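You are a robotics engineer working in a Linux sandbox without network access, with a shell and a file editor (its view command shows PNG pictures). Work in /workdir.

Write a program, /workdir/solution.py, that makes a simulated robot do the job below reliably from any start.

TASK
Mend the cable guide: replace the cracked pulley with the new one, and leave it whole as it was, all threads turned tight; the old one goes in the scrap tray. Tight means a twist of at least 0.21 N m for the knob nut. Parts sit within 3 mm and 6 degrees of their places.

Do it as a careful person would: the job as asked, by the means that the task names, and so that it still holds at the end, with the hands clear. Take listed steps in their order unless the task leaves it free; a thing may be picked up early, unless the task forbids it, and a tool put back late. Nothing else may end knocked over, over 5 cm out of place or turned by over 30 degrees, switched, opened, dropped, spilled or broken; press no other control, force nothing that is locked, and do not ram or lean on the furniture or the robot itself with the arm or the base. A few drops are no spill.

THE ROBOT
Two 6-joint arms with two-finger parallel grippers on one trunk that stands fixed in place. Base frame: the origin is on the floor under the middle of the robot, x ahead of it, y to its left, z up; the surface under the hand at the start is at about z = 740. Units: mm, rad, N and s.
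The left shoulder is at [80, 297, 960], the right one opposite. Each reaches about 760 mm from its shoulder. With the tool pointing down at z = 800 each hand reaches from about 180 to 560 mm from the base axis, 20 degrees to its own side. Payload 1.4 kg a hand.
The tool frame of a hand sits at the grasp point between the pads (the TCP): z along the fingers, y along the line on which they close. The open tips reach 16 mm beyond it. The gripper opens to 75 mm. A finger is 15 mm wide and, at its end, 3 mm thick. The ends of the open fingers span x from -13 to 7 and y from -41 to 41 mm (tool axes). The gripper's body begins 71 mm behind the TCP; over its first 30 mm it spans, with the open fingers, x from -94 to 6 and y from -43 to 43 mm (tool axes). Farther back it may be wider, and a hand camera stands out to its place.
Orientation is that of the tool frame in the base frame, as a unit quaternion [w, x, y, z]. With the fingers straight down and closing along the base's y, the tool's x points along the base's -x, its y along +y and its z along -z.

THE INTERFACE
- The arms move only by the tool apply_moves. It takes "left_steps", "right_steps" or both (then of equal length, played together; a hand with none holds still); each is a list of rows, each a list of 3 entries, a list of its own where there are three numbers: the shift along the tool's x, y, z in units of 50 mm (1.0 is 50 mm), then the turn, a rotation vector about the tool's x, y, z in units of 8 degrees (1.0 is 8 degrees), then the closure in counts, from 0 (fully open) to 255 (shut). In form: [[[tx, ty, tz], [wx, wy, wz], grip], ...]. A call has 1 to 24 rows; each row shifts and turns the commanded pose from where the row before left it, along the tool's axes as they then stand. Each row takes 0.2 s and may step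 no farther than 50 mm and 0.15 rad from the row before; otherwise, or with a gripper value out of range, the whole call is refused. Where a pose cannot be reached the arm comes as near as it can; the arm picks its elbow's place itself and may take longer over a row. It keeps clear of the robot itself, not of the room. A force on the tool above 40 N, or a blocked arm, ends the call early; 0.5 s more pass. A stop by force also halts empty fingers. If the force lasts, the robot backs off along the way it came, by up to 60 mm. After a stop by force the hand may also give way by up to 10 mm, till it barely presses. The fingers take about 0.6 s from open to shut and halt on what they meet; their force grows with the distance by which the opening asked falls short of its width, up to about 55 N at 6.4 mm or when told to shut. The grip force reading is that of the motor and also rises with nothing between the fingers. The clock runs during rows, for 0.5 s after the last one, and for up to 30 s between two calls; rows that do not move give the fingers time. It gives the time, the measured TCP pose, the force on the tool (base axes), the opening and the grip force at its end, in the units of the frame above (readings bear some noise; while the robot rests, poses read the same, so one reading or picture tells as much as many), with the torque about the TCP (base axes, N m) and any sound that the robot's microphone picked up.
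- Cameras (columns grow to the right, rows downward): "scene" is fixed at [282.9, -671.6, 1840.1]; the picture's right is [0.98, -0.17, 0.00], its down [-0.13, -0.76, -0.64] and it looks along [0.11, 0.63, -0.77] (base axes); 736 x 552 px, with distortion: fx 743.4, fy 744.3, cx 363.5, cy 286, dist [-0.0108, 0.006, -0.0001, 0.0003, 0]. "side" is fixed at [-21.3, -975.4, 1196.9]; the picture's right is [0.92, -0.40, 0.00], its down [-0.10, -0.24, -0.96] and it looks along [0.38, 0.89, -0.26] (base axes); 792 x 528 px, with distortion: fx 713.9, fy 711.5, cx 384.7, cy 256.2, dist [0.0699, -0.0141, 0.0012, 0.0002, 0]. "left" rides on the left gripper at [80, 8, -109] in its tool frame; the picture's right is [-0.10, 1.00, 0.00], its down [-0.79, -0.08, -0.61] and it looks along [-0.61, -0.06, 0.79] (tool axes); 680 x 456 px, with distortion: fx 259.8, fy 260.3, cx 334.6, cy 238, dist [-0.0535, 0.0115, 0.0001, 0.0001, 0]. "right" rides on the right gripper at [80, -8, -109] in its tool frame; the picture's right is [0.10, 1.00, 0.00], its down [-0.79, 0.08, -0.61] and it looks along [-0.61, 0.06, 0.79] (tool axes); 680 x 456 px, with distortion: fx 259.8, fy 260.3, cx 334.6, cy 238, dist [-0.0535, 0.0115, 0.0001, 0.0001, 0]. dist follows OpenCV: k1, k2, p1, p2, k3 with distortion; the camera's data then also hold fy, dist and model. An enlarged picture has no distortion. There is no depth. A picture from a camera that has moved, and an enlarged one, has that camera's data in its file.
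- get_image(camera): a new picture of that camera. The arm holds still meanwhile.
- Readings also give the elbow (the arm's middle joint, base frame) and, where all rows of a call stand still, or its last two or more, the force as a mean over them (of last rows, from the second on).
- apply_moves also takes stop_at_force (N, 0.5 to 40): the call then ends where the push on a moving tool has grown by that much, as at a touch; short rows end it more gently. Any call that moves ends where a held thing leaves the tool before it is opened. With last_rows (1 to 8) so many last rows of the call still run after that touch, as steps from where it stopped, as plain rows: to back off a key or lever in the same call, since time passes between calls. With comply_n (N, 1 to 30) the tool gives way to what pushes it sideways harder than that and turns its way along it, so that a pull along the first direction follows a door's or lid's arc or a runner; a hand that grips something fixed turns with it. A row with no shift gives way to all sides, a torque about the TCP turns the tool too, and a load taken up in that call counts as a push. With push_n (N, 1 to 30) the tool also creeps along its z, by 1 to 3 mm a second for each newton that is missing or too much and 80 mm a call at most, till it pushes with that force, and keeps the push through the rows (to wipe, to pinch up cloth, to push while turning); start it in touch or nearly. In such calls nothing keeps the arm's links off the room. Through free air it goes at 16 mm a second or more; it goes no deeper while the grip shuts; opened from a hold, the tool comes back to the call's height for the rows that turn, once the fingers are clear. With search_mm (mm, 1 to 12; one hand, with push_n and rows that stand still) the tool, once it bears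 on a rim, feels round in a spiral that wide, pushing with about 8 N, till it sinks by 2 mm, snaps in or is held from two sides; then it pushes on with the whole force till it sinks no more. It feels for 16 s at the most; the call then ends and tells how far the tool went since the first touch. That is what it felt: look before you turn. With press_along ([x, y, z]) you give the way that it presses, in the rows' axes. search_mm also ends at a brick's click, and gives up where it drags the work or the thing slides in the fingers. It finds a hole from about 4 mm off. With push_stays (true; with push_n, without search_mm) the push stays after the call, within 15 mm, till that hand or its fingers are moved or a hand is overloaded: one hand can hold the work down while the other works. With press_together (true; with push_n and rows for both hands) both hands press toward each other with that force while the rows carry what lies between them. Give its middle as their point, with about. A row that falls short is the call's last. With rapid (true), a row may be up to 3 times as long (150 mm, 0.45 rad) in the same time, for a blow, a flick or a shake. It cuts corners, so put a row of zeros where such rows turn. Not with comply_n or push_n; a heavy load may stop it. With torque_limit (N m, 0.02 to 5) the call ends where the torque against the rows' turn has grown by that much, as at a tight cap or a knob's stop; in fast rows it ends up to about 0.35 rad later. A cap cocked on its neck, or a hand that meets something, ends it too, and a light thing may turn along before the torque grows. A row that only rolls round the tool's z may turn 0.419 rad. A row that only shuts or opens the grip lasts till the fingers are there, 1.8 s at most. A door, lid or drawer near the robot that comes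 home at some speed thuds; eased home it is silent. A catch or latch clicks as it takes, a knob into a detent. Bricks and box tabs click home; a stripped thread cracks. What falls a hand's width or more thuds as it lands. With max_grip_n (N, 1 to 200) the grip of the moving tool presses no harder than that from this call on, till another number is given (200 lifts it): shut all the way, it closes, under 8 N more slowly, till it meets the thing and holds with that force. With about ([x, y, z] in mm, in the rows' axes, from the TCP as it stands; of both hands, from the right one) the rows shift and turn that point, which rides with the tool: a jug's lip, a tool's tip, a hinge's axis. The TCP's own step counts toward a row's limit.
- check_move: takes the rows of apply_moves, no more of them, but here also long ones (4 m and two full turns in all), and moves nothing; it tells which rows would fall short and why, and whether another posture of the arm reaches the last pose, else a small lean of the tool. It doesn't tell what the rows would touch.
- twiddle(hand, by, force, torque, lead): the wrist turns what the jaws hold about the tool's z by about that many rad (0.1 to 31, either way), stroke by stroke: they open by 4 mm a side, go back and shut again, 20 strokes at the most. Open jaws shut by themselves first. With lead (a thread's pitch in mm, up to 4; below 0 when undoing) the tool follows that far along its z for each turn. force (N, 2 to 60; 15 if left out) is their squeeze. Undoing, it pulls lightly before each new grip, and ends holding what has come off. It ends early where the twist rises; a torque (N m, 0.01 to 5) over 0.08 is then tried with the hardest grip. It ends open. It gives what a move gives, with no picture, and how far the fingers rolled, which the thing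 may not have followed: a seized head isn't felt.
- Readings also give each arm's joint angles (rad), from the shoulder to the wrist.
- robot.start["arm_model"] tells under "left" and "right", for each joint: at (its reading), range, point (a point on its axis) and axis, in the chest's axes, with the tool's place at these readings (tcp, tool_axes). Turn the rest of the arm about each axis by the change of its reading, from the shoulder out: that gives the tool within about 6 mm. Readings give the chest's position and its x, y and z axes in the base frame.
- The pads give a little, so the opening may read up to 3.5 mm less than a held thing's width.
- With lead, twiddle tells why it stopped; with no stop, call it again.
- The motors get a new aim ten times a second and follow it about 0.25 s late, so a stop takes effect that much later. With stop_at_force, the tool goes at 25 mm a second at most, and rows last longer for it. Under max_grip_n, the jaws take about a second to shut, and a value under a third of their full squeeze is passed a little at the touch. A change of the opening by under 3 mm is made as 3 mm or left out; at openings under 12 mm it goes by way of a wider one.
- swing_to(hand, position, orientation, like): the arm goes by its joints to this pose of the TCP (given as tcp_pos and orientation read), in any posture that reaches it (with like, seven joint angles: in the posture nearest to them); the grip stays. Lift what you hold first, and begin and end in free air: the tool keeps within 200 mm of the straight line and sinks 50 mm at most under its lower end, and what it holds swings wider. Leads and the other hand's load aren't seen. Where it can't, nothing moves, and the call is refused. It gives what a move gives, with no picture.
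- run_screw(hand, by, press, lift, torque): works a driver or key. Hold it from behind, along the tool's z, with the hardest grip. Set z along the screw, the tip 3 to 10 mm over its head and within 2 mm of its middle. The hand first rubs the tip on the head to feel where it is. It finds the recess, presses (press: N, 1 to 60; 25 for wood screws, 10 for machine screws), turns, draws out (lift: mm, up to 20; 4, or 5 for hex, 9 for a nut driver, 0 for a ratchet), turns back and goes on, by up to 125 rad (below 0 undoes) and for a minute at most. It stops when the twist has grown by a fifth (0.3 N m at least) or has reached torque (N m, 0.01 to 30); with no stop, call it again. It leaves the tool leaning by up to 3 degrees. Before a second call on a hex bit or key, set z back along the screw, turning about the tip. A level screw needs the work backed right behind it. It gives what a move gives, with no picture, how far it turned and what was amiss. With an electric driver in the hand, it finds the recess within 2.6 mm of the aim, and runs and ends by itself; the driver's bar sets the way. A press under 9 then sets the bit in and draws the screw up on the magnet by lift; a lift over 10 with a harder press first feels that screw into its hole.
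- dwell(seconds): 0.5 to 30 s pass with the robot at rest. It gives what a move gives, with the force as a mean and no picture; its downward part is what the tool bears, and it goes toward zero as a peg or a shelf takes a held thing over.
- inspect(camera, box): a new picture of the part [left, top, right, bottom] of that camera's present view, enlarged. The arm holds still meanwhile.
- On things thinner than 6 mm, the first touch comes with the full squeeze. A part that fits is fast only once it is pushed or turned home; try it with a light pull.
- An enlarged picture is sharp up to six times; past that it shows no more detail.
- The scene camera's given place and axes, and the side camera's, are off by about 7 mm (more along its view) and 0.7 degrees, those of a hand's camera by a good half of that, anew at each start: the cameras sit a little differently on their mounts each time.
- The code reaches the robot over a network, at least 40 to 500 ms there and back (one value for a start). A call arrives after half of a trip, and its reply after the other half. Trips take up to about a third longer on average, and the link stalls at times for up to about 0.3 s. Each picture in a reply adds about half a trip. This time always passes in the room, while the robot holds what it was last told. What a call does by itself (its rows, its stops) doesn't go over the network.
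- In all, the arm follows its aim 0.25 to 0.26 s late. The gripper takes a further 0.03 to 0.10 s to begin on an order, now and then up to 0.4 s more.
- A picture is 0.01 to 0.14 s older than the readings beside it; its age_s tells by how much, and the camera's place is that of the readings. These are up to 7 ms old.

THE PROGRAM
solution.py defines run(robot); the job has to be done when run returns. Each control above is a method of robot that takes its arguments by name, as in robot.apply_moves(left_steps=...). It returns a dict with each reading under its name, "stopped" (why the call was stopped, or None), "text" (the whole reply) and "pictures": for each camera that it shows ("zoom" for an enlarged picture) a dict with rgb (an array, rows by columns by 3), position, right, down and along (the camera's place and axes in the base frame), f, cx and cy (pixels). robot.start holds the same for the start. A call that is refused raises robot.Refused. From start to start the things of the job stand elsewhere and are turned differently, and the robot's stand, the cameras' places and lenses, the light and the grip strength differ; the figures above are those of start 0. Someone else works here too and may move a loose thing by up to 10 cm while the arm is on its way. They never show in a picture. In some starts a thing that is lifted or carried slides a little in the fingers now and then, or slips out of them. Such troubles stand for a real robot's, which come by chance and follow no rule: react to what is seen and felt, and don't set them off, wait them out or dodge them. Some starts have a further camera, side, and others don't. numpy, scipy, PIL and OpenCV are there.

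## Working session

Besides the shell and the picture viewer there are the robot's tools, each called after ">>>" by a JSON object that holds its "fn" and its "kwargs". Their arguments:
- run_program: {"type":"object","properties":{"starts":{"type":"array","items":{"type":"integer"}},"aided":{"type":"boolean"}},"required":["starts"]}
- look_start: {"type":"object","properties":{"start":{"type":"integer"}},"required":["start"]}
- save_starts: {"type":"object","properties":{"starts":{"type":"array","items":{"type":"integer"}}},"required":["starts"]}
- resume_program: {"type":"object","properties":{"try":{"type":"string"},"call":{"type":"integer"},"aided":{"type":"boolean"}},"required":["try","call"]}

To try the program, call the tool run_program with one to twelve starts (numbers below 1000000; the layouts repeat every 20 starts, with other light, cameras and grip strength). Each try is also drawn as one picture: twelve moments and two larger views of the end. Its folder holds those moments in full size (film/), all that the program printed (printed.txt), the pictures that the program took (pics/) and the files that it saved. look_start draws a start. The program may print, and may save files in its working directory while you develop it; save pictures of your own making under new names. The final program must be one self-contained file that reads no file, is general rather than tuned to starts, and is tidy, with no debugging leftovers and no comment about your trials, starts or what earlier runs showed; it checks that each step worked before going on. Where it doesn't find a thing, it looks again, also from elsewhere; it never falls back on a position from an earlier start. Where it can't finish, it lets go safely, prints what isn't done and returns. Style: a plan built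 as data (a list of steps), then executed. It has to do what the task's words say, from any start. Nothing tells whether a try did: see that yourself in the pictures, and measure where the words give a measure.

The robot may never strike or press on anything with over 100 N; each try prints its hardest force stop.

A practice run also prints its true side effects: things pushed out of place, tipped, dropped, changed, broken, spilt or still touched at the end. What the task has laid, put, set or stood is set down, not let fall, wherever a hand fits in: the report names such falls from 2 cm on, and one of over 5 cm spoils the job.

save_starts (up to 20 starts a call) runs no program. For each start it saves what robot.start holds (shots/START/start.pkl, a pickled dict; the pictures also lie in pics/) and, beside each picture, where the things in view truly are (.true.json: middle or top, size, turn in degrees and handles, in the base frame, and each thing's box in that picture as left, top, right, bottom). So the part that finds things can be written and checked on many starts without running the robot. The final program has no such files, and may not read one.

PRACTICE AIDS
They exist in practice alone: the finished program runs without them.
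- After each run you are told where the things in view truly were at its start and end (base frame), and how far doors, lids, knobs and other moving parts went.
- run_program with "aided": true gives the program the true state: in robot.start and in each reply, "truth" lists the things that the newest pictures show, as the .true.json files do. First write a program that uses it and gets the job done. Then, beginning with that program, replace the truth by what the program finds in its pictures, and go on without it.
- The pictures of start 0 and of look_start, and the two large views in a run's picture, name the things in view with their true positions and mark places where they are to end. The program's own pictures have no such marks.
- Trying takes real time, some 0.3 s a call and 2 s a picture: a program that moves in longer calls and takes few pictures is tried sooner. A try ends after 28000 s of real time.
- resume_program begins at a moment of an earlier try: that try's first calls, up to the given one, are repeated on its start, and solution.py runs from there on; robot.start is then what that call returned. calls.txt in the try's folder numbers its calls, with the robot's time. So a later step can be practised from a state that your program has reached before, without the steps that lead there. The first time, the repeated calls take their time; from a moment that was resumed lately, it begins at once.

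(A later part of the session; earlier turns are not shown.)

```bash
cd /workdir/dev && cat cell.py
```

```text
from arm import *  # DEV

# ---------------------------------------------------------------- what is known of the bench

LEAN = 11 * DEG  # puts the wrist right over the fingertips, so that the hand can turn on the spot
TRAVEL_Z = BOARD_Z + 105  # the tool's height on its way from place to place
CLEARANCE = 13.0  # between what is carried and what it passes


def hand_over(height, yaw, lean=LEAN):
    """The tool's pose with its pads on the z axis and its fingertips at a height."""
    axes = downward(yaw, lean)
    pads = axes @ (0, 0, 11)
    lowest = min((axes @ (x, 0, 16))[2] for x in (7, -4))
    return pose((-pads[0], -pads[1], height - lowest), axes)


def hand_hull(gap):
    """Points on the outside of the fingers, the gripper and its camera, in the tool's axes."""
    half = gap / 2
    levels = ((16, (-6, 7), (half, half + 4)), (0, (-18, -5, 7), (half, half + 6)),
              (-12, (-28, -10, 8), (half, half + 8)), (-26, (-43, -18, 8), (half, half + 13)),
              (-40, (-58, -25, 8), (half, half + 19)), (-71, (-94, -44, 6), (15, 45)),
              (-105, (-94, 6, 105), (15, 45)), (-140, (-94, 110), (20, 60)))
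    return np.array([(x, sign * y, z) for z, xs, ys in levels for x in xs for y in ys for sign in (1, -1)], float)


def raised(T, height):
    return shifted(T, UP * height)


def aloft(T):
    return raised(T, max(0.0, TRAVEL_Z - T[2, 3]))


def apart(a, b):
    """The level distance between two poses."""
    return norm(a[:2, 3] - b[:2, 3])


def box_corners(half_x, half_y, low, high):
    return np.array([(x, y, z) for x in (-half_x, half_x) for y in (-half_y, half_y) for z in (low, high)], float)


def on_plane(points):
    return np.c_[points, np.zeros(len(points))]


class Part:
    """A part of the guide, with its seat and the spot where it is best put by (the guide's axes)."""

    def __init__(self, name, kind, seat, spot, colour, seated=True):
        self.name, self.kind, self.seat, self.spot = name, kind, pose(seat), np.array(spot, float)
        self.colour = colour  # brightness and blueness, as logarithms of their ratios to the wood's
        self.seated = seated  # on its peg
        self.pose = None  # in the base frame, while it rests somewhere
        self.grasp = None  # in the tool's axes, while it is held

    @property
    def size(self):
        return float(np.linalg.norm(self.kind.outline[0], axis=1).max())

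    @property
    def level(self):
        """Whether it lies flat on the board."""
        return abs(self.pose[2, 3] - BOARD_Z) < 3 and tilt_of(self.pose) < 2.5 * DEG

    def yaws(self, step=6 * DEG):
        period = self.kind.period
        return np.arange(0, period, step) - period / 2 if period else [0.0]

    def likeness(self, view, top, wood):
        """How well (0 to 1) the colour of a top face at this pose suits the part."""
        points, normals = self.kind.outline
        red, green, blue = np.log((view.colour_at(apply(top, on_plane(points - 3 * normals))) + 5) / (wood + 5))
        self.seen_colour = (round(float(green), 2), round(float(blue - red), 2))  # DBG
        brightness, blueness = self.colour
        return float(np.exp(-0.5 * (((green - brightness) / 0.7) ** 2 + ((blue - red - blueness) / 0.22) ** 2)))


class Bench:
    """Where things are, how the cameras find them, and how a hand can get at them."""

    def __init__(self, robot):
        self.robot = robot
        self.arms = [Arm(robot, "left"), Arm(robot, "right")]
        self.guide = None
        self.tray = None
        self.parts = {part.name: part for part in (
            Part("left nut", NUT, (0, STUD_Y, 46), (10, 138), (-0.7, 0.4)),
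            Part("right nut", NUT, (0, -STUD_Y, 46), (10, -138), (-0.7, 0.4)),
            Part("cover bar", BAR, (0, 0, 38), (-100, 0), (0.3, 0.4)),
            Part("collar", COLLAR, (0, 0, 28), (-45, -135), (0.0, -0.5)),
            Part("cracked pulley", PULLEY, (0, 0, 10), (-105, -135), (-0.2, 0.0)),
            Part("new pulley", PULLEY, (0, 0, 10), (-105, 135), (0.3, 0.35), seated=False))}

    def set_guide(self, place):
        place = flat(place[0, 3], place[1, 3], BOARD_Z, yaw_of(place))
        for part in self.parts.values():
            if part.seated:
                part.pose = place @ (part.seat if part.pose is None else inv(self.guide) @ part.pose)
        self.guide = place

    def things(self, skip=None):
        """The frame and the resting parts, each as a shape and its pose."""
        return [(FRAME, self.guide)] + [(part.kind.shape, part.pose) for part in self.parts.values()
                                        if part is not skip and part.pose is not None]

    def covers(self, arm, eye, skip=None):
        """All that may hide something from a hand's camera, in the camera's axes."""
        tool = inv(arm.mount)
        held = [] if arm.load in (None, skip) else [(arm.load.kind.shape, tool @ arm.load.grasp)]
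        return [(shape, inv(eye) @ place) for shape, place in self.things(skip)] + held + [(Fingers(arm.gap), tool)]

    # ------------------------------------------------------------ seeing

    @staticmethod
    def sight_guide(views):
        """Where some pictures show the guide's green plate, the likeliest place first."""
        middle = flat(420, 0, BOARD_Z)
        places = [place for view in views for place in find_outline(
            view, inv(view.pose) @ raised(middle, 8), PLATE, 300, np.arange(-24, 25, 6) * DEG, GREEN, count=2)]
        note('  guide', [np.round(place, 2) for place in sorted(places, reverse=True)[:3]])  # DBG
        return [middle @ flat(x, y, 0, yaw) for score, x, y, yaw in sorted(places, reverse=True) if score > 0.3]

    def sight_tray(self, arm, place, radius):
        """Looks for the scrap tray's red rim round a place; tells whether it is there."""
        view = arm.picture(apply(place, box_corners(radius + 60, radius + 60, 0, 30)))
        rim = flat(*place[:2, 3], BOARD_Z + 30, yaw_of(place))
        covers = self.covers(arm, arm.eye)
        places = find_outline(view, inv(arm.eye) @ rim, TRAY_RIM, radius, np.arange(-90, 90, 6) * DEG, RED, covers, 1)
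        note('  tray', np.round(places, 2))  # DBG
        if not places or places[0][0] < 0.35:
            return False
        _, x, y, yaw = places[0]
        self.tray = rim @ flat(x, y, -30, yaw)
        record('tray', view, TRAY, Fit(inv(arm.eye) @ self.tray, places[0][0], 0, None), covers)  # DBG
        return True

    def sight(self, arm, part, place, radius):
        """Where round a place the camera sees something like a loose part, the likeliest first."""
        kind, found = part.kind, []
        view = arm.picture(apply(place, box_corners(radius + part.size, radius + part.size, 0, 20)))
        eye, top = arm.eye, flat(*place[:2, 3], BOARD_Z + kind.height - 2, yaw_of(place))
        covers = [(shape, T) for shape, T in self.covers(arm, eye, part) if shape is not FRAME]
        for score, x, y, yaw in find_outline(view, inv(eye) @ top, kind.outline, radius, part.yaws(), ANY, covers, 10):
            face = top @ flat(x, y, 0, yaw)
            found.append((score * part.likeness(view, inv(eye) @ face, arm.wood), raised(face, -kind.height), part.seen_colour))
        found.sort(key=lambda entry: -entry[0])
        note('  sight', part.name, [(round(s, 2), p[:2, 3].round(), c) for s, p, c in found[:4]])  # DBG
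        return [entry[1] for entry in found[:2] if entry[0] > 0.15]

    def find_mount(self, arm):
        """Finds how the camera really sits on the hand, from the fingers in its picture."""
        view = arm.picture(apply(arm.pose, [(7, y, z) for y in (-55, 55) for z in (16, -40)]), 4)
        starts = np.random.default_rng(0).normal(size=(12, 3)) * 2.5
        fit = max((best_fit(view, Fingers(arm.gap), inv(arm.nominal_mount) @ pose(start), [4, 4, 4, .007, .007, .007])
                   for start in starts), key=merit)
        record('fingers', view, Fingers(arm.gap), fit, [])  # DBG
        note('  fingers %.2f %d' % fit[1:3], gap_between(arm.nominal_mount, inv(fit.pose)))  # DBG
        if fit.score < 0.55:
            raise Trouble(f"the {arm.side} camera does not show its fingers clearly")
        arm.mount = inv(fit.pose)

    def see_frame(self, arm, radius=0.0):
        """The frame's fit in a new picture, searched for within a radius if need be; or None."""
        eye = arm.eye
        if len(visible_edges(arm.camera, FRAME, inv(eye) @ self.guide, self.covers(arm, eye)[1:])[0]) < 110:
            return None
        view = arm.picture(apply(self.guide, box_corners(50 + radius, 92 + radius, 0, 40)), 8)
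        guess = inv(arm.eye) @ self.guide

        def fit_at(T, spread):
            return best_fit(view, FRAME, T, spread, self.covers(arm, self.guide @ inv(T))[1:], tries=18, middle=20)

        fits = [fit_at(guess, [4, 4, 4, .02, .02, .02])]
        if radius or fits[0].score < 0.68:
            yaws = np.arange(-10, 11, 2) * DEG if radius else [0.0]
            places = find_outline(view, guess @ pose(UP * 8), PLATE, radius + 15, yaws, GREEN,
                                  self.covers(arm, arm.eye)[-1:], count=2)
            fits += [fit_at(guess @ flat(x, y, 0, yaw), [10, 10, 10, .06, .06, .06]) for _, x, y, yaw in places]
        fit = max(fits, key=merit)
        record('frame', view, FRAME, fit, self.covers(arm, self.guide @ inv(fit.pose))[1:])  # DBG
        if fit.score < 0.58 or fit.count < 100:
            note('  no frame %.2f %d' % fit[1:3])  # DBG
            return None
        if radius:
            arm.wood = view.colour_at(apply(fit.pose, on_plane(box_outline(75, 115, 30, 8)[0])))
        return fit

    def look(self, arm):
        """Puts the arm's model right by the frame; tells whether the frame could be seen."""
        fit = self.see_frame(arm)
        if fit:
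            arm.correct(self.guide, fit)
        return fit is not None

    def locate(self, arm, part, radius=14.0):
        """Looks for a loose part near its last place; tells whether it is there."""
        kind, reach = part.kind, part.size + radius
        top = part.pose @ pose(UP * kind.height)
        view = arm.picture(apply(top, box_corners(reach, reach, -kind.height, 0)), 4)
        eye = arm.eye
        covers = self.covers(arm, eye, part)
        guesses = [inv(eye) @ top @ flat(x, y, -kind.height, yaw) for _, x, y, yaw in
                   find_outline(view, inv(eye) @ top, kind.outline, radius, part.yaws(), others=covers)]
        fits = [best_fit(view, kind.shape, guess, [8, 8, *play, 0.3 if kind.period else 0.01], covers, tries=10,
                         middle=kind.height) for play in ((1.5, .01, .01), (10, .25, .25)) for guess in guesses]
        if not fits:
            return False
        fit = preferred(fits[:len(guesses)], fits[len(guesses):])
        likeness = part.likeness(view, fit.pose @ pose(UP * kind.height), arm.wood)
        record(part.name, view, kind.shape, fit, covers)  # DBG
        note('  locate', part.name, '%.2f %d' % fit[1:3], (eye @ fit.pose)[:3, 3].round(1), 'tilt %.1f' % (tilt_of(eye @ fit.pose) / DEG), 'like %.2f' % likeness, part.seen_colour)  # DBG
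        if fit.score < 0.52 or fit.count < 40 or likeness < 0.05:
            return False
        part.pose = eye @ fit.pose
        return True

    def gauge(self, arm, part, heights):
        """Finds a part on its peg, at one of some heights over its seat; gives that height, or None."""
        kind, seat = part.kind, self.guide @ part.seat
        halves = np.abs(kind.outline[0]).max(0) + 2
        view = arm.picture(apply(seat, box_corners(*halves, min(heights), max(heights) + kind.height)), 4)
        eye = arm.eye
        covers = self.covers(arm, eye, part)
        yaws = part.yaws(18 * DEG) if kind is NUT else [0.0]
        spread = [0.5, 0.5, 3, .02, .02, 0.3 if kind is NUT else 0.01]
        fit = max((best_fit(view, kind.shape, inv(eye) @ seat @ flat(0, 0, height, yaw), spread, covers, tries=3,
                            middle=kind.height) for height in heights for yaw in yaws), key=merit)
        found = inv(seat) @ eye @ fit.pose
        record(part.name, view, kind.shape, fit, covers)  # DBG
        note('  gauge', part.name, '%.2f %d' % fit[1:3], found[:3, 3].round(1), 'tilt %.1f yaw %.0f' % (tilt_of(found) / DEG, yaw_of(found) / DEG))  # DBG
        if fit.score < 0.45 or fit.count < 25 or norm(found[:2, 3]) > 2.5:
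            return None
        if part is not arm.load:
            part.pose = seat @ flat(0, 0, found[2, 3], yaw_of(found))
        return found[2, 3]

    def see_load(self, arm):
        """Measures how the held part sits between the fingers; tells whether it could."""
        part, kind = arm.load, arm.load.kind
        halves = np.abs(kind.outline[0]).max(0) + 5
        view = arm.picture(apply(arm.pose @ part.grasp, box_corners(*halves, -4, kind.height + 2)), 4)
        covers = self.covers(arm, arm.eye, part)[-1:]
        guesses = [inv(arm.mount) @ part.grasp @ flat(0, 0, 0, yaw)
                   for yaw in (part.yaws(18 * DEG) if kind is NUT else [0.0])]
        fit = preferred(*([best_fit(view, kind.shape, guess, [*play, 0.3 if kind is NUT else 0.02], covers, tries=10,
                                    middle=kind.height) for guess in guesses]
                          for play in ((1.5, 1.5, 0.8, .015, .015), (5, 5, 4, .15, .15))))
        record('held ' + part.name, view, kind.shape, fit, covers)  # DBG
        change = gap_between(arm.pose @ part.grasp, arm.eye @ fit.pose)  # DBG
        note('  load', part.name, '%.2f %d' % fit[1:3], (arm.mount @ fit.pose)[:3, 3].round(1), change[:3].round(1), (change[3:] / DEG).round(1), arm.gap)  # DBG
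        if fit.score < 0.45:
            return False
        part.grasp = arm.mount @ fit.pose
        return True

    # ------------------------------------------------------------ planning

    def obstacles(self, skip, tray=True):
        things = self.things(skip) + [(FIXTURES, self.guide), (SHOULDERS, pose())]
        return things + [(TRAY, self.tray)] * (tray and self.tray is not None)

    def headroom(self, arm, hand):
        """How low the tool may be at this place for its load to pass over everything."""
        part = arm.load
        outline = on_plane(part.kind.outline[0][::2])
        points = np.r_[hand_hull(arm.gap), apply(part.grasp, np.r_[outline, outline * 0.55, outline[:1] * 0])]
        points = apply(hand, points)
        drops = np.arange(hand[2, 3] - TRAVEL_Z, points[:, 2].min() - BOARD_Z - CLEARANCE, 4.0)
        tried = (points[None] - drops[:, None, None] * UP).reshape(-1, 3)
        room = np.min([shape.distance(apply(inv(place), tried)) for shape, place in self.obstacles(part)], axis=0)
        clear = np.cumprod(room.reshape(len(drops), len(points)).min(1) > CLEARANCE).sum()
        return TRAVEL_Z - 4.0 * max(clear - 1, 0)

    def choose(self, arm, hands, part, tray, spare):
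        """Of some tool poses, the one that the arm reaches with most room for the hand."""
        hull = hand_hull(part.kind.width + 18)
        obstacles = [(shape, inv(place)) for shape, place in self.obstacles(part, tray)]
        now, ranked = arm.pose, []
        for hand in hands:
            roll = abs(wrap(heading_of(hand) - arm.bearing(hand[:3, 3])))
            if roll > 2.05 - 0.05 * spare:
                continue
            room = np.min([shape.distance(apply(back @ hand, hull)) for shape, back in obstacles], axis=0)
            way = gap_between(now, hand)
            change = 25 * norm(way[3:]) if norm(way[:2]) < 20 else 0
            if room.min() > 1.5 * spare - 1:
                ranked.append((4 * roll + change + (np.maximum(9 - room, 0) ** 2).sum() / 4, hand))
        for _, hand in sorted(ranked, key=lambda pair: pair[0]):
            if arm.room(hand) > 0.05 + 0.08 * spare and arm.room(aloft(hand)) > 0.02 + 0.06 * spare:
                return hand
        return None

    def grasp_for(self, arm, part, place=None, spare=False):
        """A pose in which the arm can take the part (with room to spare, if asked), or None."""
        place = part.pose if place is None else place
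        yaws = (90, -90) if part.kind is BAR else range(0, 360, 10)
        tip = part.kind.tip + (2.5 if place[2, 3] < BOARD_Z - 4 or tilt_of(place) > 3 * DEG else 0)
        for lean in (LEAN, 20 * DEG, 32 * DEG):
            hands = [place @ hand_over(tip, yaw * DEG, lean) for yaw in yaws]
            hand = self.choose(arm, hands, part, not self.in_tray(place), spare)
            if hand is not None:
                return hand
        return None

    def release_for(self, arm, place, spare=False):
        """A pose in which the arm's load stands at a place (the bar the same way round if it can), or None."""
        part = arm.load
        for yaws in ([0], [180]) if part.kind is BAR else [range(0, 360, 10)]:
            hands = [place @ flat(0, 0, 0, yaw * DEG) @ inv(part.grasp) for yaw in yaws]
            hand = self.choose(arm, hands, part, not self.in_tray(place), spare)
            if hand is not None:
                return hand
        return None

    def in_tray(self, place):
        return self.tray is not None and TRAY.distance(apply(inv(self.tray), place[None, :3, 3]), 0)[0] < 0

    def free_spots(self, part):
        """Places on the bare board round the guide with room for a part, the nearest to its spot first."""
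        outline = on_plane(part.kind.outline[0])
        cells = [(x, y) for x in range(-130, 71, 10) for y in range(-165, 166, 15)]
        for cell in sorted(cells, key=lambda cell: norm(cell - part.spot)):
            place = self.guide @ flat(*cell, 0)
            if all(shape.distance(apply(inv(at) @ place, outline), BOARD_Z + 1 - at[2, 3]).min() > 22
                   for shape, at in self.obstacles(part)):
                yield place

    def nearest_arm(self, place):
        return min(self.arms, key=lambda arm: arm.distance(place[:3, 3]))

    def other(self, arm):
        return self.arms[1 - self.arms.index(arm)]
```

```bash
cd /workdir/dev && cat geom.py shapes.py && cat devmain.py build.py mk.sh e3.py e2.py t7.py
```

```text
import copy
import math
from collections import namedtuple

import cv2
import numpy as np
from scipy.spatial.transform import Rotation

# ---------------------------------------------------------------- geometry

DEG = math.pi / 180
UP = np.array([0.0, 0.0, 1.0])


def rot(vector):
    return cv2.Rodrigues(np.asarray(vector, float))[0]


def rotvec(matrix):
    return Rotation.from_matrix(matrix).as_rotvec()


def nearest_rotation(matrix):
    return Rotation.from_matrix(matrix).as_matrix()


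def pose(position=(0, 0, 0), axes=None):
    out = np.eye(4)
    out[:3, 3] = position
    if axes is not None:
        out[:3, :3] = axes
    return out


def flat(x, y, z, yaw=0.0):
    """An upright pose."""
    return pose((x, y, z), rot(UP * yaw))


def inv(T):
    return pose(-T[:3, :3].T @ T[:3, 3], T[:3, :3].T)


def apply(T, points):
    return np.asarray(points, float) @ T[:3, :3].T + T[:3, 3]


def shifted(T, offset):
    return pose(T[:3, 3] + offset, T[:3, :3])


def yaw_of(T):
    return math.atan2(T[1, 0] - T[0, 1], T[0, 0] + T[1, 1])


def heading_of(tool):
    """The yaw of a tool that points down."""
    return math.atan2(-tool[0, 1], tool[1, 1])


def tilt_of(T):
    return math.acos(np.clip(T[2, 2], -1, 1))


def wrap(angle, period=2 * math.pi):
    return (angle + period / 2) % period - period / 2


def norm(vector):
    return float(np.linalg.norm(vector))


def turn_between(a, b):
    """The shortest rotation that takes direction a to direction b."""
    axis = np.cross(a, b)
    return rot(axis / (norm(axis) + 1e-12) * math.atan2(norm(axis), a @ b))


def downward(yaw=0.0, lean=0.0):
    """Tool axes, fingers down; a positive lean tips the wrist over to the camera's side."""
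    return rot(UP * yaw) @ np.diag([-1.0, 1.0, -1.0]) @ rot((0, -lean, 0))

from vision import *  # DEV

# ---------------------------------------------------------------- the parts' sizes (mm)

BOARD_Z = 753.0  # the parts board's top, near enough: the cameras measure from the guide itself
STUD_Y = 56.0
STUD_TOP = 64.0
AXLE_TOP = 48.3
PLATE = box_outline(38, 80, 7, 2.5)
STAR = star_outline((13.9, 1.9))
BAR_OUTLINE = box_outline(17, 73, 17, 2.5)
TRAY_RIM = box_outline(55, 60, 9, 3.0)


def frame_shape():
    shape = Shape().rim(PLATE, 7.5, kind=GREEN).block(37.9, 79.9, 7, 0, 7.5)
    for sign in (1, -1):
        stud = (0, sign * STUD_Y)
        shape.pillar(8, 8, 38, stud).rim(circle(8), 8, stud, 1).rim(circle(7.8), 38, stud)
        shape.pillar(4, 38, STUD_TOP - 1.5, stud).rim(circle(3.0, 0.7), STUD_TOP, stud)
        for half, at in (((6, 64), (sign * 44.5, 0)), ((24.5, 6), (0, sign * 86.5))):
            points, normals = box_outline(*half, 0, 4.0)
            outer = normals @ at > -1
            shape.rim((points[outer], normals[outer]), 6.1, at).block(*half, 0, 0, 6, at)
    return shape.pillar(5, 10, AXLE_TOP - 1.5).rim(circle(3.9, 0.7), AXLE_TOP)


def nut_shape():
    shape = Shape().rim(STAR, 15.6).rim(STAR, 6.2, side=1).rim(circle(4.5, 1.0), 15.9)
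    shape.fringe = 4.5
    return shape.block(11.5, 11.5, 11.5, 6.5, 15.5).block(4, 4, 4, 0, 6)


def bar_shape():
    shape = Shape().rim(BAR_OUTLINE, 7.4).rim(BAR_OUTLINE, 0.6, side=1)
    for y, radius in ((-STUD_Y, 4.6), (0, 5.5), (STUD_Y, 4.6)):
        shape.rim(circle(radius, 1.0), 8, (0, y))
    return shape.block(16.9, 72.9, 16.9, 0.6, 7.4)


def collar_shape():
    shape = Shape().rim(circle(11, 1.0), 8.5).rim(circle(11, 1.0), 0.5, side=1)
    return shape.rim(circle(5.3, 1.0), 8.6).pillar(11, 0.5, 8.5)


def pulley_shape():
    shape = Shape().rim(circle(26, 2.0), 17.3).rim(circle(5.25, 1.0), 17.4)
    for z in (12.9, 5.3, 1.0):
        shape.rim(circle(26, 3.5), z, side=1)
    return shape.block(25.9, 25.9, 25.9, 13, 17.3).block(25.9, 25.9, 25.9, 1, 5.3).block(20, 20, 20, 5, 13)


def fixtures_shape():
    """What stands round the guide: the board's edge, its two rails and the leaning leaflet."""
    shape = Shape().block(135, 350, 0, -13, -6, (-30, 0))
    for y in (185, 255):
        shape.block(31, 5, 0, 0, 8, (-32, y))
    for top in range(0, 260, 15):
        shape.block(100, 235, 0, -13, top, (213 + 0.72 * top, 0))
    return shape


FRAME, FIXTURES = frame_shape(), fixtures_shape()
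TRAY = Shape().rim(TRAY_RIM, 30, kind=RED).block(55, 60, 9, 0, 30)
SHOULDERS = Shape().block(105, 440, 0, 600, 855, (60, 0))  # the robot's own beam, in the base frame

# outline: of the top face; width: between the fingers; tip: the fingertips' height over the part's
# foot; period: the turn that leaves it looking the same (0 for any); peg: the top of what it goes on
Kind = namedtuple("Kind", "shape outline height width tip period peg")
NUT = Kind(nut_shape(), STAR, 16.0, 28.5, 3.5, 72 * DEG, STUD_TOP)
BAR = Kind(bar_shape(), BAR_OUTLINE, 8.0, 34.0, 1.0, 180 * DEG, STUD_TOP)
COLLAR = Kind(collar_shape(), circle(11), 9.0, 22.0, 1.2, 0.0, AXLE_TOP)
PULLEY = Kind(pulley_shape(), circle(26), 18.0, 52.0, 1.5, 0.0, AXLE_TOP)
import pickle,time,os,json,traceback
np.set_printoptions(precision=2,suppress=True,linewidth=200)
class Proxy:
    def __init__(s,r): s.r=r; s.start=r.start; s.Refused=r.Refused; s.n=0; s.last=r.start; s._tray=None
    def __getattr__(s,n):
        def f(**k):
            s.n+=1; o=getattr(s.r,n)(**k); s.last=o
            if o.get('stopped'): note('  !!',n,o['stopped'])
            for l in o.get('text','').splitlines():
                if any(w in l.lower() for w in('sound','thud','crack ','cracks','click','heard')): note('  ##',l[:200])
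            for th in o.get('truth') or []:
                if th['name']=='scrap tray' and 'centre' in th:
                    if getattr(s,'_tray',None)!=th['centre']: note('  (tray)',th['centre'],th['yaw'])
                    s._tray=th['centre']
            return o
        return f
PROXY=None; RECORDS=[]; LOG=None
def note(*a):
    if LOG: print('%4d %4.0f'%(PROXY.n,PROXY.last.get('time_s',0)),*a,file=LOG,flush=True)
def shape_name(sh):
    if isinstance(sh,Fingers): return sh.gap
    for k,v in dict(FRAME=FRAME,TRAY=TRAY,FIXTURES=FIXTURES,SHOULDERS=SHOULDERS,NUT=NUT.shape,BAR=BAR.shape,COLLAR=COLLAR.shape,PULLEY=PULLEY.shape).items():
        if v is sh: return k
def record(tag,view,shape,fit,covers):
    if LOG:
        with open('records.pkl','ab') as f: pickle.dump(dict(n=PROXY.n,tag=tag,shape=shape_name(shape),pose=fit.pose,score=fit.score,count=fit.count,covers=[(shape_name(s),T) for s,T in covers],view=view.pose,truth=PROXY.last.get('truth')),f)
def truth_of(arm,part,G):
    T=PROXY.last.get('truth') or []
    c=(G@part.seat)[:3,3]; key='nut' if 'nut' in part.name else part.name
    L=[t for t in T if key in t['name'] and 'centre' in t]
    if not L: return ''
    t=min(L,key=lambda t:norm(np.array(t['centre'])-c)); f=[t for t in T if 'frame' in t['name']]
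    return '%s %s %s'%(t['centre'],t['yaw'],t['tilt'])+(' F %s %s'%(f[0]['centre'],f[0]['tilt']) if f else '')
class Pk(pickle.Pickler):
    def persistent_id(s,o):
        if o is PROXY: return ('proxy',)
        if isinstance(o,type) and globals().get(o.__name__) is o and o.__name__ in('Job','Arm','Chain','View','Part'): return ('g',o.__name__)
        for k in('NUT','BAR','COLLAR','PULLEY'):
            if o is globals()[k]: return ('g',k)
class Up(pickle.Unpickler):
    def persistent_load(s,p): return PROXY if p[0]=='proxy' else globals()[p[1]]
def key_of(r): return '%.2f'%r['time_s']+str(np.round(r['left_tcp_pos'],0))+str(np.round(r['right_tcp_pos'],0))
def run(robot):
    global PROXY,LOG
    import glob
    PROXY=Proxy(robot); LOG=open('log.txt','w'); t0=time.time()
    cfg=json.load(open('/workdir/dev/cfg.json'))
    if cfg.get('exec'): exec(open(cfg['exec']).read(),globals())
    if robot.start['time_s']>1:
        here=np.r_[robot.start['left_tcp_pos'],robot.start['right_tcp_pos']]
        best=min(((norm(np.array(json.load(open(f))[0])-here),f) for pat in cfg['states'] for f in glob.glob('/workdir/runs/'+pat+'.json')))
        job,first,PROXY.n=Up(open(best[1][:-5]+'.pkl','rb')).load(); note('resumed',best)
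        first=cfg.get('first',first)
    else: job,first=Job(PROXY),0
    def save(i):
        Pk(open('state%02d.pkl'%i,'wb')).dump((job,i,PROXY.n))
        json.dump([[*map(float,np.r_[job.arms[0].nominal.forward(job.arms[0].motors)[0][:3,3],job.arms[1].nominal.forward(job.arms[1].motors)[0][:3,3]])],PROXY.n],open('state%02d.json'%i,'w'))
    try:
        for i in range(first,min(len(PLAN),cfg.get('stop',99))):
            save(i)
            note('STEP',i,*PLAN[i],'wall %.0f'%(time.time()-t0))
            if hasattr(job,'attempt'): job.attempt(PLAN[i])
            else: getattr(job,PLAN[i][0])(*PLAN[i][1:])
        save(i+1); note('END')
    except Exception as e:
        note(traceback.format_exc()); print('FAILED',PLAN[i],repr(e))
    print('wall %.0f'%(time.time()-t0))
import sys,re
args=sys.argv[1:]; final='--final' in args; args=[a for a in args if a!='--final']
out=''
for f in args:
    t=open(f'/workdir/dev/{f}.py').read()
    t=''.join(l for l in t.splitlines(True) if '# DEV' not in l and not(final and '# DBG' in l))
    out+=t.strip('\n')+'\n\n\n'
open('/workdir/solution.py','w').write(out.rstrip('\n')+'\n')
cd /workdir && python3 dev/build.py geom vision shapes arm cell job devmain && python3 -c "import solution"
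def expD(self):
    nut=self.parts['left nut']; arm=self.fitter(nut); self.engage(arm); arm.grip(50)
    seat=self.guide@nut.seat; b=arm.bearing(seat[:3,3]); rnd=np.random.default_rng(0)
    for heading in (b,b+1.2):
        hand=self.over_nut(nut,28,heading); self.travel(arm,raised(hand,12)); self.look(arm)
        place=hand@pose((0,0,18),downward(0,LEAN).T); grasp=inv(hand)@place
        self.move(arm,raised(hand,4),speed=15)
        for k in range(6):
            P=shifted(place,np.r_[rnd.normal(size=2)*1.2,0])
            for look in range(4):
                q=arm.motors.copy(); self.look(arm); m,_=arm.landing(grasp,P); note('    fuse',((arm.motors-q)*1000).round(1),((arm.motors-arm.read)*1000).round(1))
                note('  align',m[:3].round(1),(m[3:]/DEG).round(1),'h %.1f'%((arm.pose@grasp)[2,3]-P[2,3]))
                if norm(m[:2])<.55: break
                for i in range(4):
                    m,J=arm.landing(grasp,P); want=np.linalg.solve(J[[0, 1, 5], 3:], m[[0, 1, 5]]); q=arm.motors.copy(); arm.steer(grasp,P,.4*DEG,1); m,_=arm.landing(grasp,P)
                    if (q==arm.motors).all(): break
                    note('    steer',m[:2].round(1),((arm.motors-q)*1000).round(1),'want',(want*1000).round(1),'lag',((arm.aim-arm.motors)*1000).round(1)[3:])
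            q=arm.motors.copy(); arm.dip((arm.pose@grasp)[2,3]-P[2,3],learn=False); m,_=arm.landing(grasp,P)
            note('    dipped',m[:2].round(1),((arm.motors-q)*1000).round(1))
            self.look(arm); m,_=arm.landing(grasp,P)
            note('  RESULT',m[:2].round(1),'%.1f'%norm(m[:2]),(m[3:]/DEG).round(1),'h %.1f'%((arm.pose@grasp)[2,3]-P[2,3]))
            arm.dip(-4); note('  lags',(arm.lag_middle*1000).round(),(arm.lag_half*1000).round())
Job.expD=expD
PLAN=[('find_guide',),('expD',)]
def which():
    here=np.r_[PROXY.start['left_tcp_pos'],PROXY.start['right_tcp_pos']]
    return min((norm(np.r_[s['left_tcp_pos'],s['right_tcp_pos']]-here),n) for n in range(20) for s in [pickle.load(open(f'/workdir/shots/{n}/start.pkl','rb'))])[1]
def expB(self,name):
    nut=self.parts[name]; arm=self.fitter(nut); self.engage(arm)
    first,last=self.stroke_ends(arm,nut)
    self.reach_nut(arm,nut,first)
    def log(tag,h): note('  ',tag,'%.0f'%(h/DEG),'gap',arm.gap,'tw %.2f'%(-arm.torque@arm.pose[:3,2]),'F',arm.force,arm.reply[arm.side+'_grasp_force'],truth_of(arm,nut,self.guide))
    for force in (7,12,18):
        arm.settle(self.over_nut(nut,0,first),1.5,1.5,2*DEG,tries=2)
        arm.grip(0,max_grip_n=200)
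        self.turn(arm,nut,(0,.3),(first,first+90*DEG),learn=False); log('undo',0)
        arm.grip(50); self.turn(arm,nut,(.3,.3),(first+90*DEG,last))
        arm.settle(self.over_nut(nut,.3,last),1.5,1.5,2*DEG,tries=2)
        arm.grip(0,max_grip_n=force); log('grip %d'%force,0)
        self.turn(arm,nut,(.3,0),(last,first),learn=False); log('weak',0)
        arm.grip(50); log('open',0)
    self.turn(arm,nut,(0,0),(first,last)); h=last
    arm.settle(self.over_nut(nut,0,last),1.5,1.5,2*DEG,tries=2)
    arm.grip(0,max_grip_n=200)
    for k in range(20):
        self.turn(arm,nut,(0,0),(h,h-9*DEG),spin=.3,learn=False); h-=9*DEG; log('hard',h)
    arm.grip(50); self.move(arm,raised(arm.pose,40))
Job.expB=expB
W=which(); note('start',W)
if W==15: PLAN=[('find_guide',),('expB','left nut')]
if W==5: PLAN=[('find_guide',),('unscrew','right nut'),('set_aside','right nut'),('mount','right nut'),('tighten','right nut'),('withdraw',)]
if W==6: PLAN=[('find_guide',),('unscrew','left nut'),('set_aside','left nut'),('mount','left nut'),('tighten','left nut'),('withdraw',)]
# offline planning check
import sys,pickle,json,time; sys.path.insert(0,'/workdir')
from solution import *
class R: Refused=Exception
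for s in range(20):
    r=R(); r.start=pickle.load(open(f'/workdir/shots/{s}/start.pkl','rb'))
    tr={t['name']:t for t in json.load(open(f'/workdir/shots/{s}/pics/000_scene.true.json'))['things']}
    j=Job(r); c=tr['guide frame']['centre']; j.set_guide(flat(*c)); j.tray=j.guide@pose((40,-280,0)); t0=time.time(); g=j.sight_guide([View(p) for p in r.start['pictures'].values()]); print([round(apart(x,j.guide)) for x in g],end=' ')
    P=j.parts; o=[]
    if 'new pulley' in tr:
        n=tr['new pulley']['centre']; P['new pulley'].pose=flat(n[0],n[1],n[2]-9)
    else: P['new pulley'].pose=j.guide@flat(0,300,0)
    def d(a,h): return 'NONE' if h is None else '%s%d/%d'%(a.side[0],heading_of(h)/DEG,round(math.asin(np.hypot(h[0,2],h[1,2]))/DEG))
    def by(a,tk,p,h):
        p.grasp=inv(h)@p.pose; a.load=p; p.pose=None
        wish=p.spot if p.kind is not PULLEY and p.kind is not COLLAR else p.spot*(1,np.sign(p.spot[1])*(1 if tk.side=='left' else -1))
        for place in j.free_spots(p):
            h2=j.release_for(a,place,True); h3=None if h2 is None else j.grasp_for(tk,p,place,True)
            if h3 is not None: break
        else: o.append('NOSPOT')
        p.pose=place; a.load=None; o.append('>%s%s'%((inv(j.guide)@place)[:2,3].round().astype(int),d(tk,h3)))
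        return h3
    for nme in ['left nut','right nut']:
        p=P[nme]; a=j.fitter(p); e=j.stroke_ends(a,p); o.append('| nut %s %d'%(a.side[0],(e[1]-e[0])/DEG)); p.pose=raised(p.pose,8); by(a,a,p,j.over_nut(p,8,e[1]))
    for nme in ['cover bar','collar']:
        p=P[nme]; a=j.fitter(p); h=j.grasp_for(a,p); o.append('| '+nme[:3]+' '+d(a,h))
        if h is not None: by(a,a,p,h)
    p=P['cracked pulley']; a=j.nearest_arm(j.tray); h=j.grasp_for(a,p,spare=True); o.append('| old '+d(a,h))
    if h is None: b=j.other(a); h=j.grasp_for(b,p); o.append(d(b,h)); h=by(b,a,p,h)
    p.grasp=inv(h)@p.pose; a.load=p; p.pose=None; o.append(d(a,j.release_for(a,raised(j.tray,4)))); a.load=None
    p=P['new pulley']; a=j.nearest_arm(p.pose); h=j.grasp_for(a,p); o.append('| new '+d(a,h))
    if h is not None:
        b=j.fitter(p); h=by(a,b,p,h)
    o.append('| on')
    for nme in ['new pulley','collar','cover bar','left nut','right nut']:
        p=P[nme]; b=j.fitter(p); h=j.grasp_for(b,p); p.grasp=inv(h)@p.pose; b.load=p; p.pose=None; o.append(d(b,j.release_for(b,raised(j.guide@p.seat,8*(p.kind is NUT))))); b.load=None; p.pose=j.guide@p.seat
    print(s,int(c[0]),int(c[1]),*o,'%.0fs'%(time.time()-t0),flush=True)
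```

```bash
cd /workdir/dev && cat vision.py
```

```text
from geom import *  # DEV

# ---------------------------------------------------------------- shapes

ANY, GREEN, RED = 0, 1, 2  # the kind of contrast that an edge is known by


def box_outline(half_x, half_y, radius, step):
    """Points and outward normals round a box with rounded corners (a disc, if all are equal)."""
    points, normals = [], []
    core = np.array([half_x - radius, half_y - radius])
    for quarter, sign in enumerate([(1, 1), (-1, 1), (-1, -1), (1, -1)]):
        corner = core * sign
        count = max(int(round(radius * math.pi / 2 / step)), 4 if radius > 1 else 0)
        for angle in (quarter + (np.arange(count) + 0.5) / max(count, 1)) * math.pi / 2:
            normals.append((math.cos(angle), math.sin(angle)))
            points.append(corner + radius * np.array(normals[-1]))
        angle = (quarter + 1) * math.pi / 2
        out = np.array([math.cos(angle), math.sin(angle)])
        length = 2 * core[quarter % 2]
        count = int(round(length / step))
        for run in (np.arange(count) + 0.5) / max(count, 1) * length:
            normals.append(out)
            points.append(corner + radius * out + run * np.array([-out[1], out[0]]))
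    return np.array(points), np.array(normals)


def circle(radius, step=1.5):
    return box_outline(radius, radius, radius, step)


def star_outline(harmonics, count=60):
    """Points and outward normals round a five-lobed knob, one lobe along x."""
    angle = np.arange(count) * 2 * math.pi / count
    radius = sum(a * np.cos(5 * k * angle) for k, a in enumerate(harmonics))
    slope = sum(-5 * k * a * np.sin(5 * k * angle) for k, a in enumerate(harmonics))
    out = np.c_[np.cos(angle), np.sin(angle)]
    normals = out - (slope / radius)[:, None] * np.c_[-out[:, 1], out[:, 0]]
    return out * radius[:, None], normals / np.linalg.norm(normals, axis=1)[:, None]


class Shape:
    """A part as a camera sees it: rims, upright round walls, and blocks that hide things."""

    def __init__(self):
        self.points = np.zeros((0, 3))
        self.tangents = np.zeros((0, 3))
        self.normals = np.zeros((0, 3))
        self.facing = np.zeros((0, 3))
        self.kinds = np.zeros(0, int)
        self.walls = []
        self.blocks = []
        self.fringe = 0.0  # how far the part may stand out beyond its blocks

    def rim(self, outline, z, at=(0, 0), side=0, kind=ANY):
        """A level edge; with side = 1 (or -1) it shows only where its outer (inner) wall does."""
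        points, normals = outline
        count = len(points)
        normals = np.c_[normals, np.zeros(count)]
        self.points = np.r_[self.points, np.c_[points + at, np.full(count, z)]]
        self.tangents = np.r_[self.tangents, np.cross(UP, normals)]
        self.normals = np.r_[self.normals, normals]
        self.facing = np.r_[self.facing, normals * side if side else np.tile(UP, (count, 1))]
        self.kinds = np.r_[self.kinds, np.full(count, kind)]
        return self

    def block(self, half_x, half_y, radius, low, high, at=(0, 0)):
        self.blocks.append((np.array(at, float), np.array([half_x, half_y]) - radius, radius, low, high))
        return self

    def pillar(self, radius, low, high, at=(0, 0)):
        self.walls.append((np.array(at, float), radius, np.arange(low + 1, high - 0.5, 2.0)))
        return self.block(radius, radius, radius, low, high, at)

    def edges(self, eye):
        """The edge points that face an eye at this place: points, tangents, normals, kinds."""
        sight = eye - self.points
        shown = (self.facing * sight).sum(1) > 0.12 * np.linalg.norm(sight, axis=1)
        parts = [(self.points[shown], self.tangents[shown], self.normals[shown], self.kinds[shown])]
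        for at, radius, heights in self.walls:
            way = eye[:2] - at
            if norm(way) < radius + 0.15 * eye[2]:
                continue
            for sign in (1, -1):
                angle = math.atan2(way[1], way[0]) + sign * math.acos(radius / norm(way))
                out = np.tile([math.cos(angle), math.sin(angle), 0], (len(heights), 1))
                parts.append((out * radius + np.r_[at, 0] + heights[:, None] * UP,
                              out * 0 + UP, out, np.full(len(heights), ANY)))
        return [np.concatenate(column) for column in zip(*parts)]

    def hides(self, points, eye, margin):
        """Which points lie behind this shape, grown by the margin, as seen from the eye."""
        hidden = np.zeros(len(points), bool)
        margin += self.fringe * (margin > 0)
        sight = eye - points
        run = sight[:, :2] / np.maximum(sight[:, 2:], 1e-3)
        for at, core, radius, low, high in self.blocks:
            near = np.maximum(low - points[:, 2], 0.3)
            far = high - points[:, 2]
            start = points[:, :2] - at
            if core.any():
                rises = near[:, None] + (far - near)[:, None] * np.linspace(0, 1, 5)
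            else:
                closest = -(start * run).sum(1) / ((run * run).sum(1) + 1e-9)
                rises = np.clip(closest, near, np.maximum(near, far))[:, None]
            place = np.abs(start[:, None] + rises[:, :, None] * run[:, None]) - core
            outside = np.linalg.norm(np.maximum(place, 0), axis=2) + np.minimum(place.max(2), 0)
            hidden |= (far > near) & (outside.min(1) < radius + margin)
        return hidden

    def distance(self, points, floor=None):
        """How far each point is from this shape; with a floor, as seen from above what rises over it."""
        nearest = np.full(len(points), np.inf)
        for at, core, radius, low, high in self.blocks:
            place = np.abs(points[:, :2] - at) - core
            across = np.linalg.norm(np.maximum(place, 0), axis=1) + np.minimum(place.max(1), 0)
            if floor is None:
                above = np.maximum(low - points[:, 2], points[:, 2] - high)
            else:
                above = -np.inf if high > floor else np.inf
            nearest = np.minimum(nearest, np.maximum(across - radius - self.fringe, above))
        return nearest


class Fingers:
    """The two fingers at an opening, in the tool's axes, as the hand's camera sees them."""

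    OUTER = np.array([[7.0, 3.05, 15.3], [7.5, 7.25, -11.5], [7.5, 23.2, -50.0]])
    INNER = np.array([[7.0, 0.0, 16.0], [-4.1, 0.0, 16.0], [-17.3, 0.0, 1.0], [-24.5, 0.0, -8.5]])
    TIP = np.array([[7.0, 0.3, 16.0], [7.0, 2.2, 16.0]])

    def __init__(self, gap):
        self.gap = gap

    def edges(self, eye):
        points, tangents = [], []
        for line, step in ((self.OUTER, 1.5), (self.INNER, 2.0), (self.TIP, 0.5)):
            for a, b in zip(line, line[1:]):
                count = int(norm(b - a) / step)
                for sign in (1, -1):
                    mirror = np.array([1, sign, 1])
                    along = (np.arange(count)[:, None] + 0.5) / count
                    points.append((a + along * (b - a) + (0, self.gap / 2, 0)) * mirror)
                    tangents.append(np.tile((b - a) / norm(b - a) * mirror, (count, 1)))
        points, tangents = np.concatenate(points), np.concatenate(tangents)
        return points, tangents, np.cross(tangents, eye - points) / 150, np.full(len(points), ANY)

    def hides(self, points, eye, margin):
        if margin < 0:
            return np.zeros(len(points), bool)
        margin += 0.8
        sight = points - eye
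        front = eye + sight * ((7 - eye[0]) / np.minimum(sight[:, :1], -1e-3))
        beyond = np.abs(front[:, 1]) - self.gap / 2
        thickness = np.interp(-front[:, 2], -self.OUTER[:, 2], self.OUTER[:, 1])
        by_front = (front[:, 2] < 16 + margin) & (beyond > -margin) & (beyond < thickness + margin)
        wall = np.sign(sight[:, 1:2]) * self.gap / 2
        side = eye + sight * ((wall - eye[1]) / (sight[:, 1:2] + 1e-9))
        depth = np.minimum(16, 20.5 + 1.1 * side[:, 0])
        by_side = (np.abs(points[:, 1]) > self.gap / 2 - margin) & (side[:, 0] < 7) \
            & (side[:, 2] < depth + 3 * margin)
        return (points[:, 0] < 7 + margin) & (by_front | by_side | (front[:, 2] < -57))


# ---------------------------------------------------------------- pictures

class View:
    """A picture without distortion, with the camera's pose as the robot reads it."""

    def __init__(self, picture):
        rgb = np.ascontiguousarray(picture["rgb"])
        self.f = float(picture["f"])
        self.centre = np.array([picture["cx"], picture["cy"]], float)
        self.usable = np.ones(rgb.shape[:2], np.uint8)
        if "dist" in picture:
            given = np.array([[self.f, 0, self.centre[0]],
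                              [0, picture.get("fy", self.f), self.centre[1]], [0, 0, 1]])
            wanted = given.copy()
            wanted[1, 1] = self.f
            lens = np.array(picture["dist"], float)
            rgb = cv2.undistort(rgb, given, lens, None, wanted)
            self.usable = cv2.undistort(self.usable, given, lens, None, wanted)
        self.rgb = rgb
        self.smooth = cv2.GaussianBlur(rgb.astype(np.float32), (0, 0), 0.7)
        axes = np.array([picture["right"], picture["down"], picture["along"]]).T
        self.pose = pose(picture["position"], nearest_rotation(axes))

    def reduced(self, f):
        """The same picture with fewer pixels, at a focal length of f if that is shorter."""
        if f > 0.8 * self.f:
            return self
        view, scale = copy.copy(self), f / self.f
        small = cv2.resize(self.rgb, None, fx=scale, fy=scale, interpolation=cv2.INTER_AREA)
        view.f, view.centre, view.rgb = f, (self.centre + 0.5) * scale - 0.5, small
        view.smooth = cv2.GaussianBlur(small.astype(np.float32), (0, 0), 0.6)
        view.usable = cv2.resize(self.usable, small.shape[1::-1], interpolation=cv2.INTER_NEAREST)
        return view

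    def project(self, points):
        """Pixels of points given in the camera's axes."""
        return self.centre + self.f * points[..., :2] / np.maximum(points[..., 2:], 1.0)

    def box_round(self, points, margin):
        """A box of the picture's own proportions round points given in the camera's axes."""
        size = np.array(self.usable.shape[::-1], float)
        pixels = np.clip(self.project(points), 0, size)
        low, high = pixels.min(0) - margin, pixels.max(0) + margin
        half = size / 2 * np.clip(((high - low) / size).max(), 1 / 6, 1)
        middle = np.clip((low + high) / 2, half, size - half)
        return [int(value) for value in np.r_[middle - half, middle + half]]

    def shows(self, pixels, border=3):
        height, width = self.usable.shape
        column, row = np.rint(np.clip(pixels, -1e4, 1e4)).astype(int).T
        inside = (column >= border) & (row >= border) & (column < width - border) & (row < height - border)
        return inside & (self.usable[np.clip(row, 0, height - 1), np.clip(column, 0, width - 1)] > 0)

    def sample(self, pixels):
        pixels = pixels.astype(np.float32)
        return cv2.remap(self.smooth, pixels[..., 0], pixels[..., 1], cv2.INTER_LINEAR,
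                         borderMode=cv2.BORDER_REPLICATE)

    def colour_at(self, points):
        """The usual colour at those of some points (in the camera's axes) that the picture shows."""
        pixels = self.project(points)
        shown = self.shows(pixels)
        return np.median(self.sample((pixels[shown] if shown.any() else pixels)[None])[0], axis=0)


def visible_edges(view, shape, T, others=()):
    """The shape's edge points in sight at pose T (camera axes): points, pixels, normals, kinds."""
    eye = inv(T)[:3, 3]
    points, tangents, normals, kinds = shape.edges(eye)
    seen = apply(T, points)
    pixels = view.project(seen)
    keep = view.shows(pixels) & (seen[:, 2] > 20) & ~shape.hides(points, eye, -0.05)
    for other, place in others:
        back = inv(place)
        keep &= ~other.hides(apply(back, seen), back[:3, 3], 0.7)
    along = view.project(apply(T, points + 0.1 * tangents)) - pixels
    across = np.c_[along[:, 1], -along[:, 0]] / (np.linalg.norm(along, axis=1)[:, None] + 1e-9)
    outward = view.project(apply(T, points + 0.1 * normals)) - pixels
    across *= np.where((across * outward).sum(1) < 0, -1, 1)[:, None]
    return points[keep], pixels[keep], across[keep], kinds[keep]


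def tint(colours, kind):
    red, green, blue = np.moveaxis(colours, -1, 0)
    return ((green - red) if kind == GREEN else (red - green)) / (red + green + 16)


def edge_candidates(view, pixels, across, kinds, reach):
    """For each point, the offsets of the strongest edges across it, and their strengths (0 to 1)."""
    steps = np.arange(-reach - 2, reach + 3)
    line = pixels[:, None] + steps[None, :, None] * across[:, None]
    along = np.c_[-across[:, 1], across[:, 0]][:, None]
    colours = sum(view.sample(line + shift * along) for shift in (-1.2, 0, 1.2)) / 3
    change = np.linalg.norm(colours[:, 2:] - colours[:, :-2], axis=2)
    contrast = change / (np.linalg.norm(colours[:, 1:-1], axis=2) + 40)
    fit = np.ones_like(contrast)
    for kind in (GREEN, RED):
        chosen = kinds == kind
        shade = cv2.blur(tint(colours, kind), (3, 1))[chosen]
        padded = np.pad(shade, ((0, 0), (1, 1)), "edge")
        fit[chosen] = np.clip((padded[:, :-4] - padded[:, 4:]) / 0.05, 0.15, 1.5)
    before, here, after = change[:, :-2], change[:, 1:-1], change[:, 2:]
    peak = (here > before) & (here >= after)
    offsets = steps[2:-2] + 0.5 * (before - after) / np.minimum(before - 2 * here + after, -1e-6)
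    strength = peak * (fit * contrast ** 2 / (contrast ** 2 + 0.06 ** 2))[:, 1:-1]
    best = np.argsort(-strength, axis=1)[:, :5]
    return np.take_along_axis(offsets, best, 1), np.take_along_axis(strength, best, 1)


COARSE, FINE = 2.0, 5.0  # pixels to the millimetre
Fit = namedtuple("Fit", "pose score count covariance")


def fit_shape(view, shape, guess, spread, others=(), reach=8, start=None):
    """Fits a shape's edges to a picture.

    Poses are in camera axes; spread holds the guess's six uncertainties (mm, rad, the shape's
    own axes). The score is the share of the edge points in sight that found an edge.
    """
    T = (guess if start is None else start).copy()
    prior = np.diag(1 / np.asarray(spread, float) ** 2)
    for span, widths in ((reach, (reach / 2, reach / 2, reach / 3, reach / 4)),
                         (max(reach // 2, 4), (2.0, 1.5, 1.2)), (3, (1.0, 0.8, 0.8))):
        points, pixels, across, kinds = visible_edges(view, shape, T, others)
        count = len(points)
        if count < 10:
            return Fit(T, 0.0, count, np.linalg.inv(prior))
        offsets, strengths = edge_candidates(view, pixels, across, kinds, span)
        for width in widths:
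            seen = apply(T, points)
            misses = offsets - ((view.project(seen) - pixels) * across).sum(1)[:, None]
            likely = strengths * np.exp(-0.5 * (misses / width) ** 2)
            total = likely.sum(1)
            target = (likely * misses).sum(1) / (total + 1e-9)
            weight = total / (total + 0.15) / (2 * width) ** 2
            slope = np.c_[across, -(across * seen[:, :2]).sum(1) / seen[:, 2]] * (view.f / seen[:, 2:])
            slope = slope @ T[:3, :3]
            J = np.c_[slope, np.cross(points, slope)]
            away = inv(T) @ guess
            covariance = np.linalg.inv(J.T @ (J * weight[:, None]) + prior)
            step = covariance @ (J.T @ (weight * target) + prior @ np.r_[away[:3, 3], rotvec(away[:3, :3])])
            T = T @ pose(step[:3], rot(step[3:]))
    return Fit(T, float(np.minimum(likely.max(1), 1).mean()), count, covariance)


def merit(fit):
    return fit.score * fit.count ** 0.3


def preferred(expected, others):
    """The best of the fits that keep to what is expected, unless another is clearly better."""
    usual, other = max(expected, key=merit), max(others, key=merit)
    return other if merit(other) > 1.07 * merit(usual) else usual


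def best_fit(view, shape, guess, spread, others=(), tries=8, enough=0.8, middle=0.0):
    """fit_shape from several starts, each scattered about the best so far, and from coarse to fine."""
    random = np.random.default_rng(1)
    distance = norm(apply(guess, UP * middle))
    coarse, fine = view.reduced(COARSE * distance), view.reduced(FINE * distance)
    scatter = np.minimum(spread, (1.5, 1.5, 2.0, 0.03, 0.03, 0.1 if spread[5] > 0.2 else 0.02))
    lift = pose(UP * middle)
    best = fit_shape(fine, shape, guess, spread, others)
    start = guess
    for attempt in range(tries):
        if attempt % 2 == 0 and coarse is not view:
            start = fit_shape(coarse, shape, guess, spread, others, start=start).pose
        best = max(best, fit_shape(fine, shape, guess, spread, others, start=start), key=merit)
        if attempt >= tries // 3 and best.score > enough:
            break
        step = random.normal(size=6) * scatter
        start = best.pose @ lift @ pose(step[:3], rot(step[3:])) @ inv(lift)
    return best


def find_outline(view, plane, outline, radius, yaws=(0.0,), kind=ANY, others=(), count=4):
    """Where a flat outline lies in a plane (its pose in camera axes), within a radius of its origin.

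    Gives the best few places as (score, x, y, yaw).
    """
    points, normals = outline
    size = float(np.linalg.norm(points, axis=1).max())
    cell = max(0.8, size / 45, radius / 220)
    half = int((radius + size) / cell) + 3
    line = np.arange(-half, half + 1) * cell
    grid = np.stack([*np.meshgrid(line, line), np.zeros((len(line), len(line)))], -1)
    seen = apply(plane, grid)
    pixels = view.project(seen)
    valid = view.shows(pixels.reshape(-1, 2)).reshape(grid.shape[:2]) & (seen[..., 2] > 20)
    coarse = seen[::3, ::3]
    for other, place in others:
        back = inv(place)
        hidden = other.hides(apply(back, coarse.reshape(-1, 3)), back[:3, 3], 1.0).reshape(coarse.shape[:2])
        valid &= ~np.kron(hidden, np.ones((3, 3), bool))[:len(line), :len(line)]
    colours = cv2.GaussianBlur(view.sample(pixels), (0, 0), 1.0)
    layers = np.log(colours + 25) if kind == ANY else 3 * tint(colours, kind)[..., None]
    dx, dy = (cv2.Sobel(layers, cv2.CV_32F, *order, scale=1 / 8).reshape(layers.shape) for order in ((1, 0), (0, 1)))
    energy = (dx * dx + dy * dy).sum(2) + 0.03 ** 2
    if kind == ANY:
        field = [(dx * dx - dy * dy).sum(2) / energy, (2 * dx * dy).sum(2) / energy]
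    else:
        field = [-dx[..., 0] / np.sqrt(energy), -dy[..., 0] / np.sqrt(energy)]
    field = [cv2.GaussianBlur((layer * valid).astype(np.float32), (0, 0), 0.8) for layer in field]
    reach = int(size / cell) + 2
    scores = []
    for yaw in yaws:
        turn = rot(UP * yaw)[:2, :2]
        column, row = (np.rint(points @ turn.T / cell).astype(int) + reach).T
        angle = (np.arctan2(normals[:, 1], normals[:, 0]) + yaw) * (2 if kind == ANY else 1)
        total = 0
        for layer, wave in zip(field, (np.cos(angle), np.sin(angle))):
            template = np.zeros((2 * reach + 1,) * 2, np.float32)
            np.add.at(template, (row, column), wave / len(points))
            total = total + cv2.filter2D(layer, -1, template, borderType=cv2.BORDER_CONSTANT)
        scores.append(total)
    which, score = np.argmax(scores, 0), np.max(scores, 0)
    score[np.hypot(grid[..., 0], grid[..., 1]) > radius] = -1
    places = []
    while len(places) < count and score.max() > 0.08:
        row, column = np.unravel_index(score.argmax(), score.shape)
        places.append((float(score[row, column]), line[column], line[row], yaws[which[row, column]]))
        score[np.hypot(grid[..., 0] - line[column], grid[..., 1] - line[row]) < max(4, size / 5)] = -1
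    return places
```

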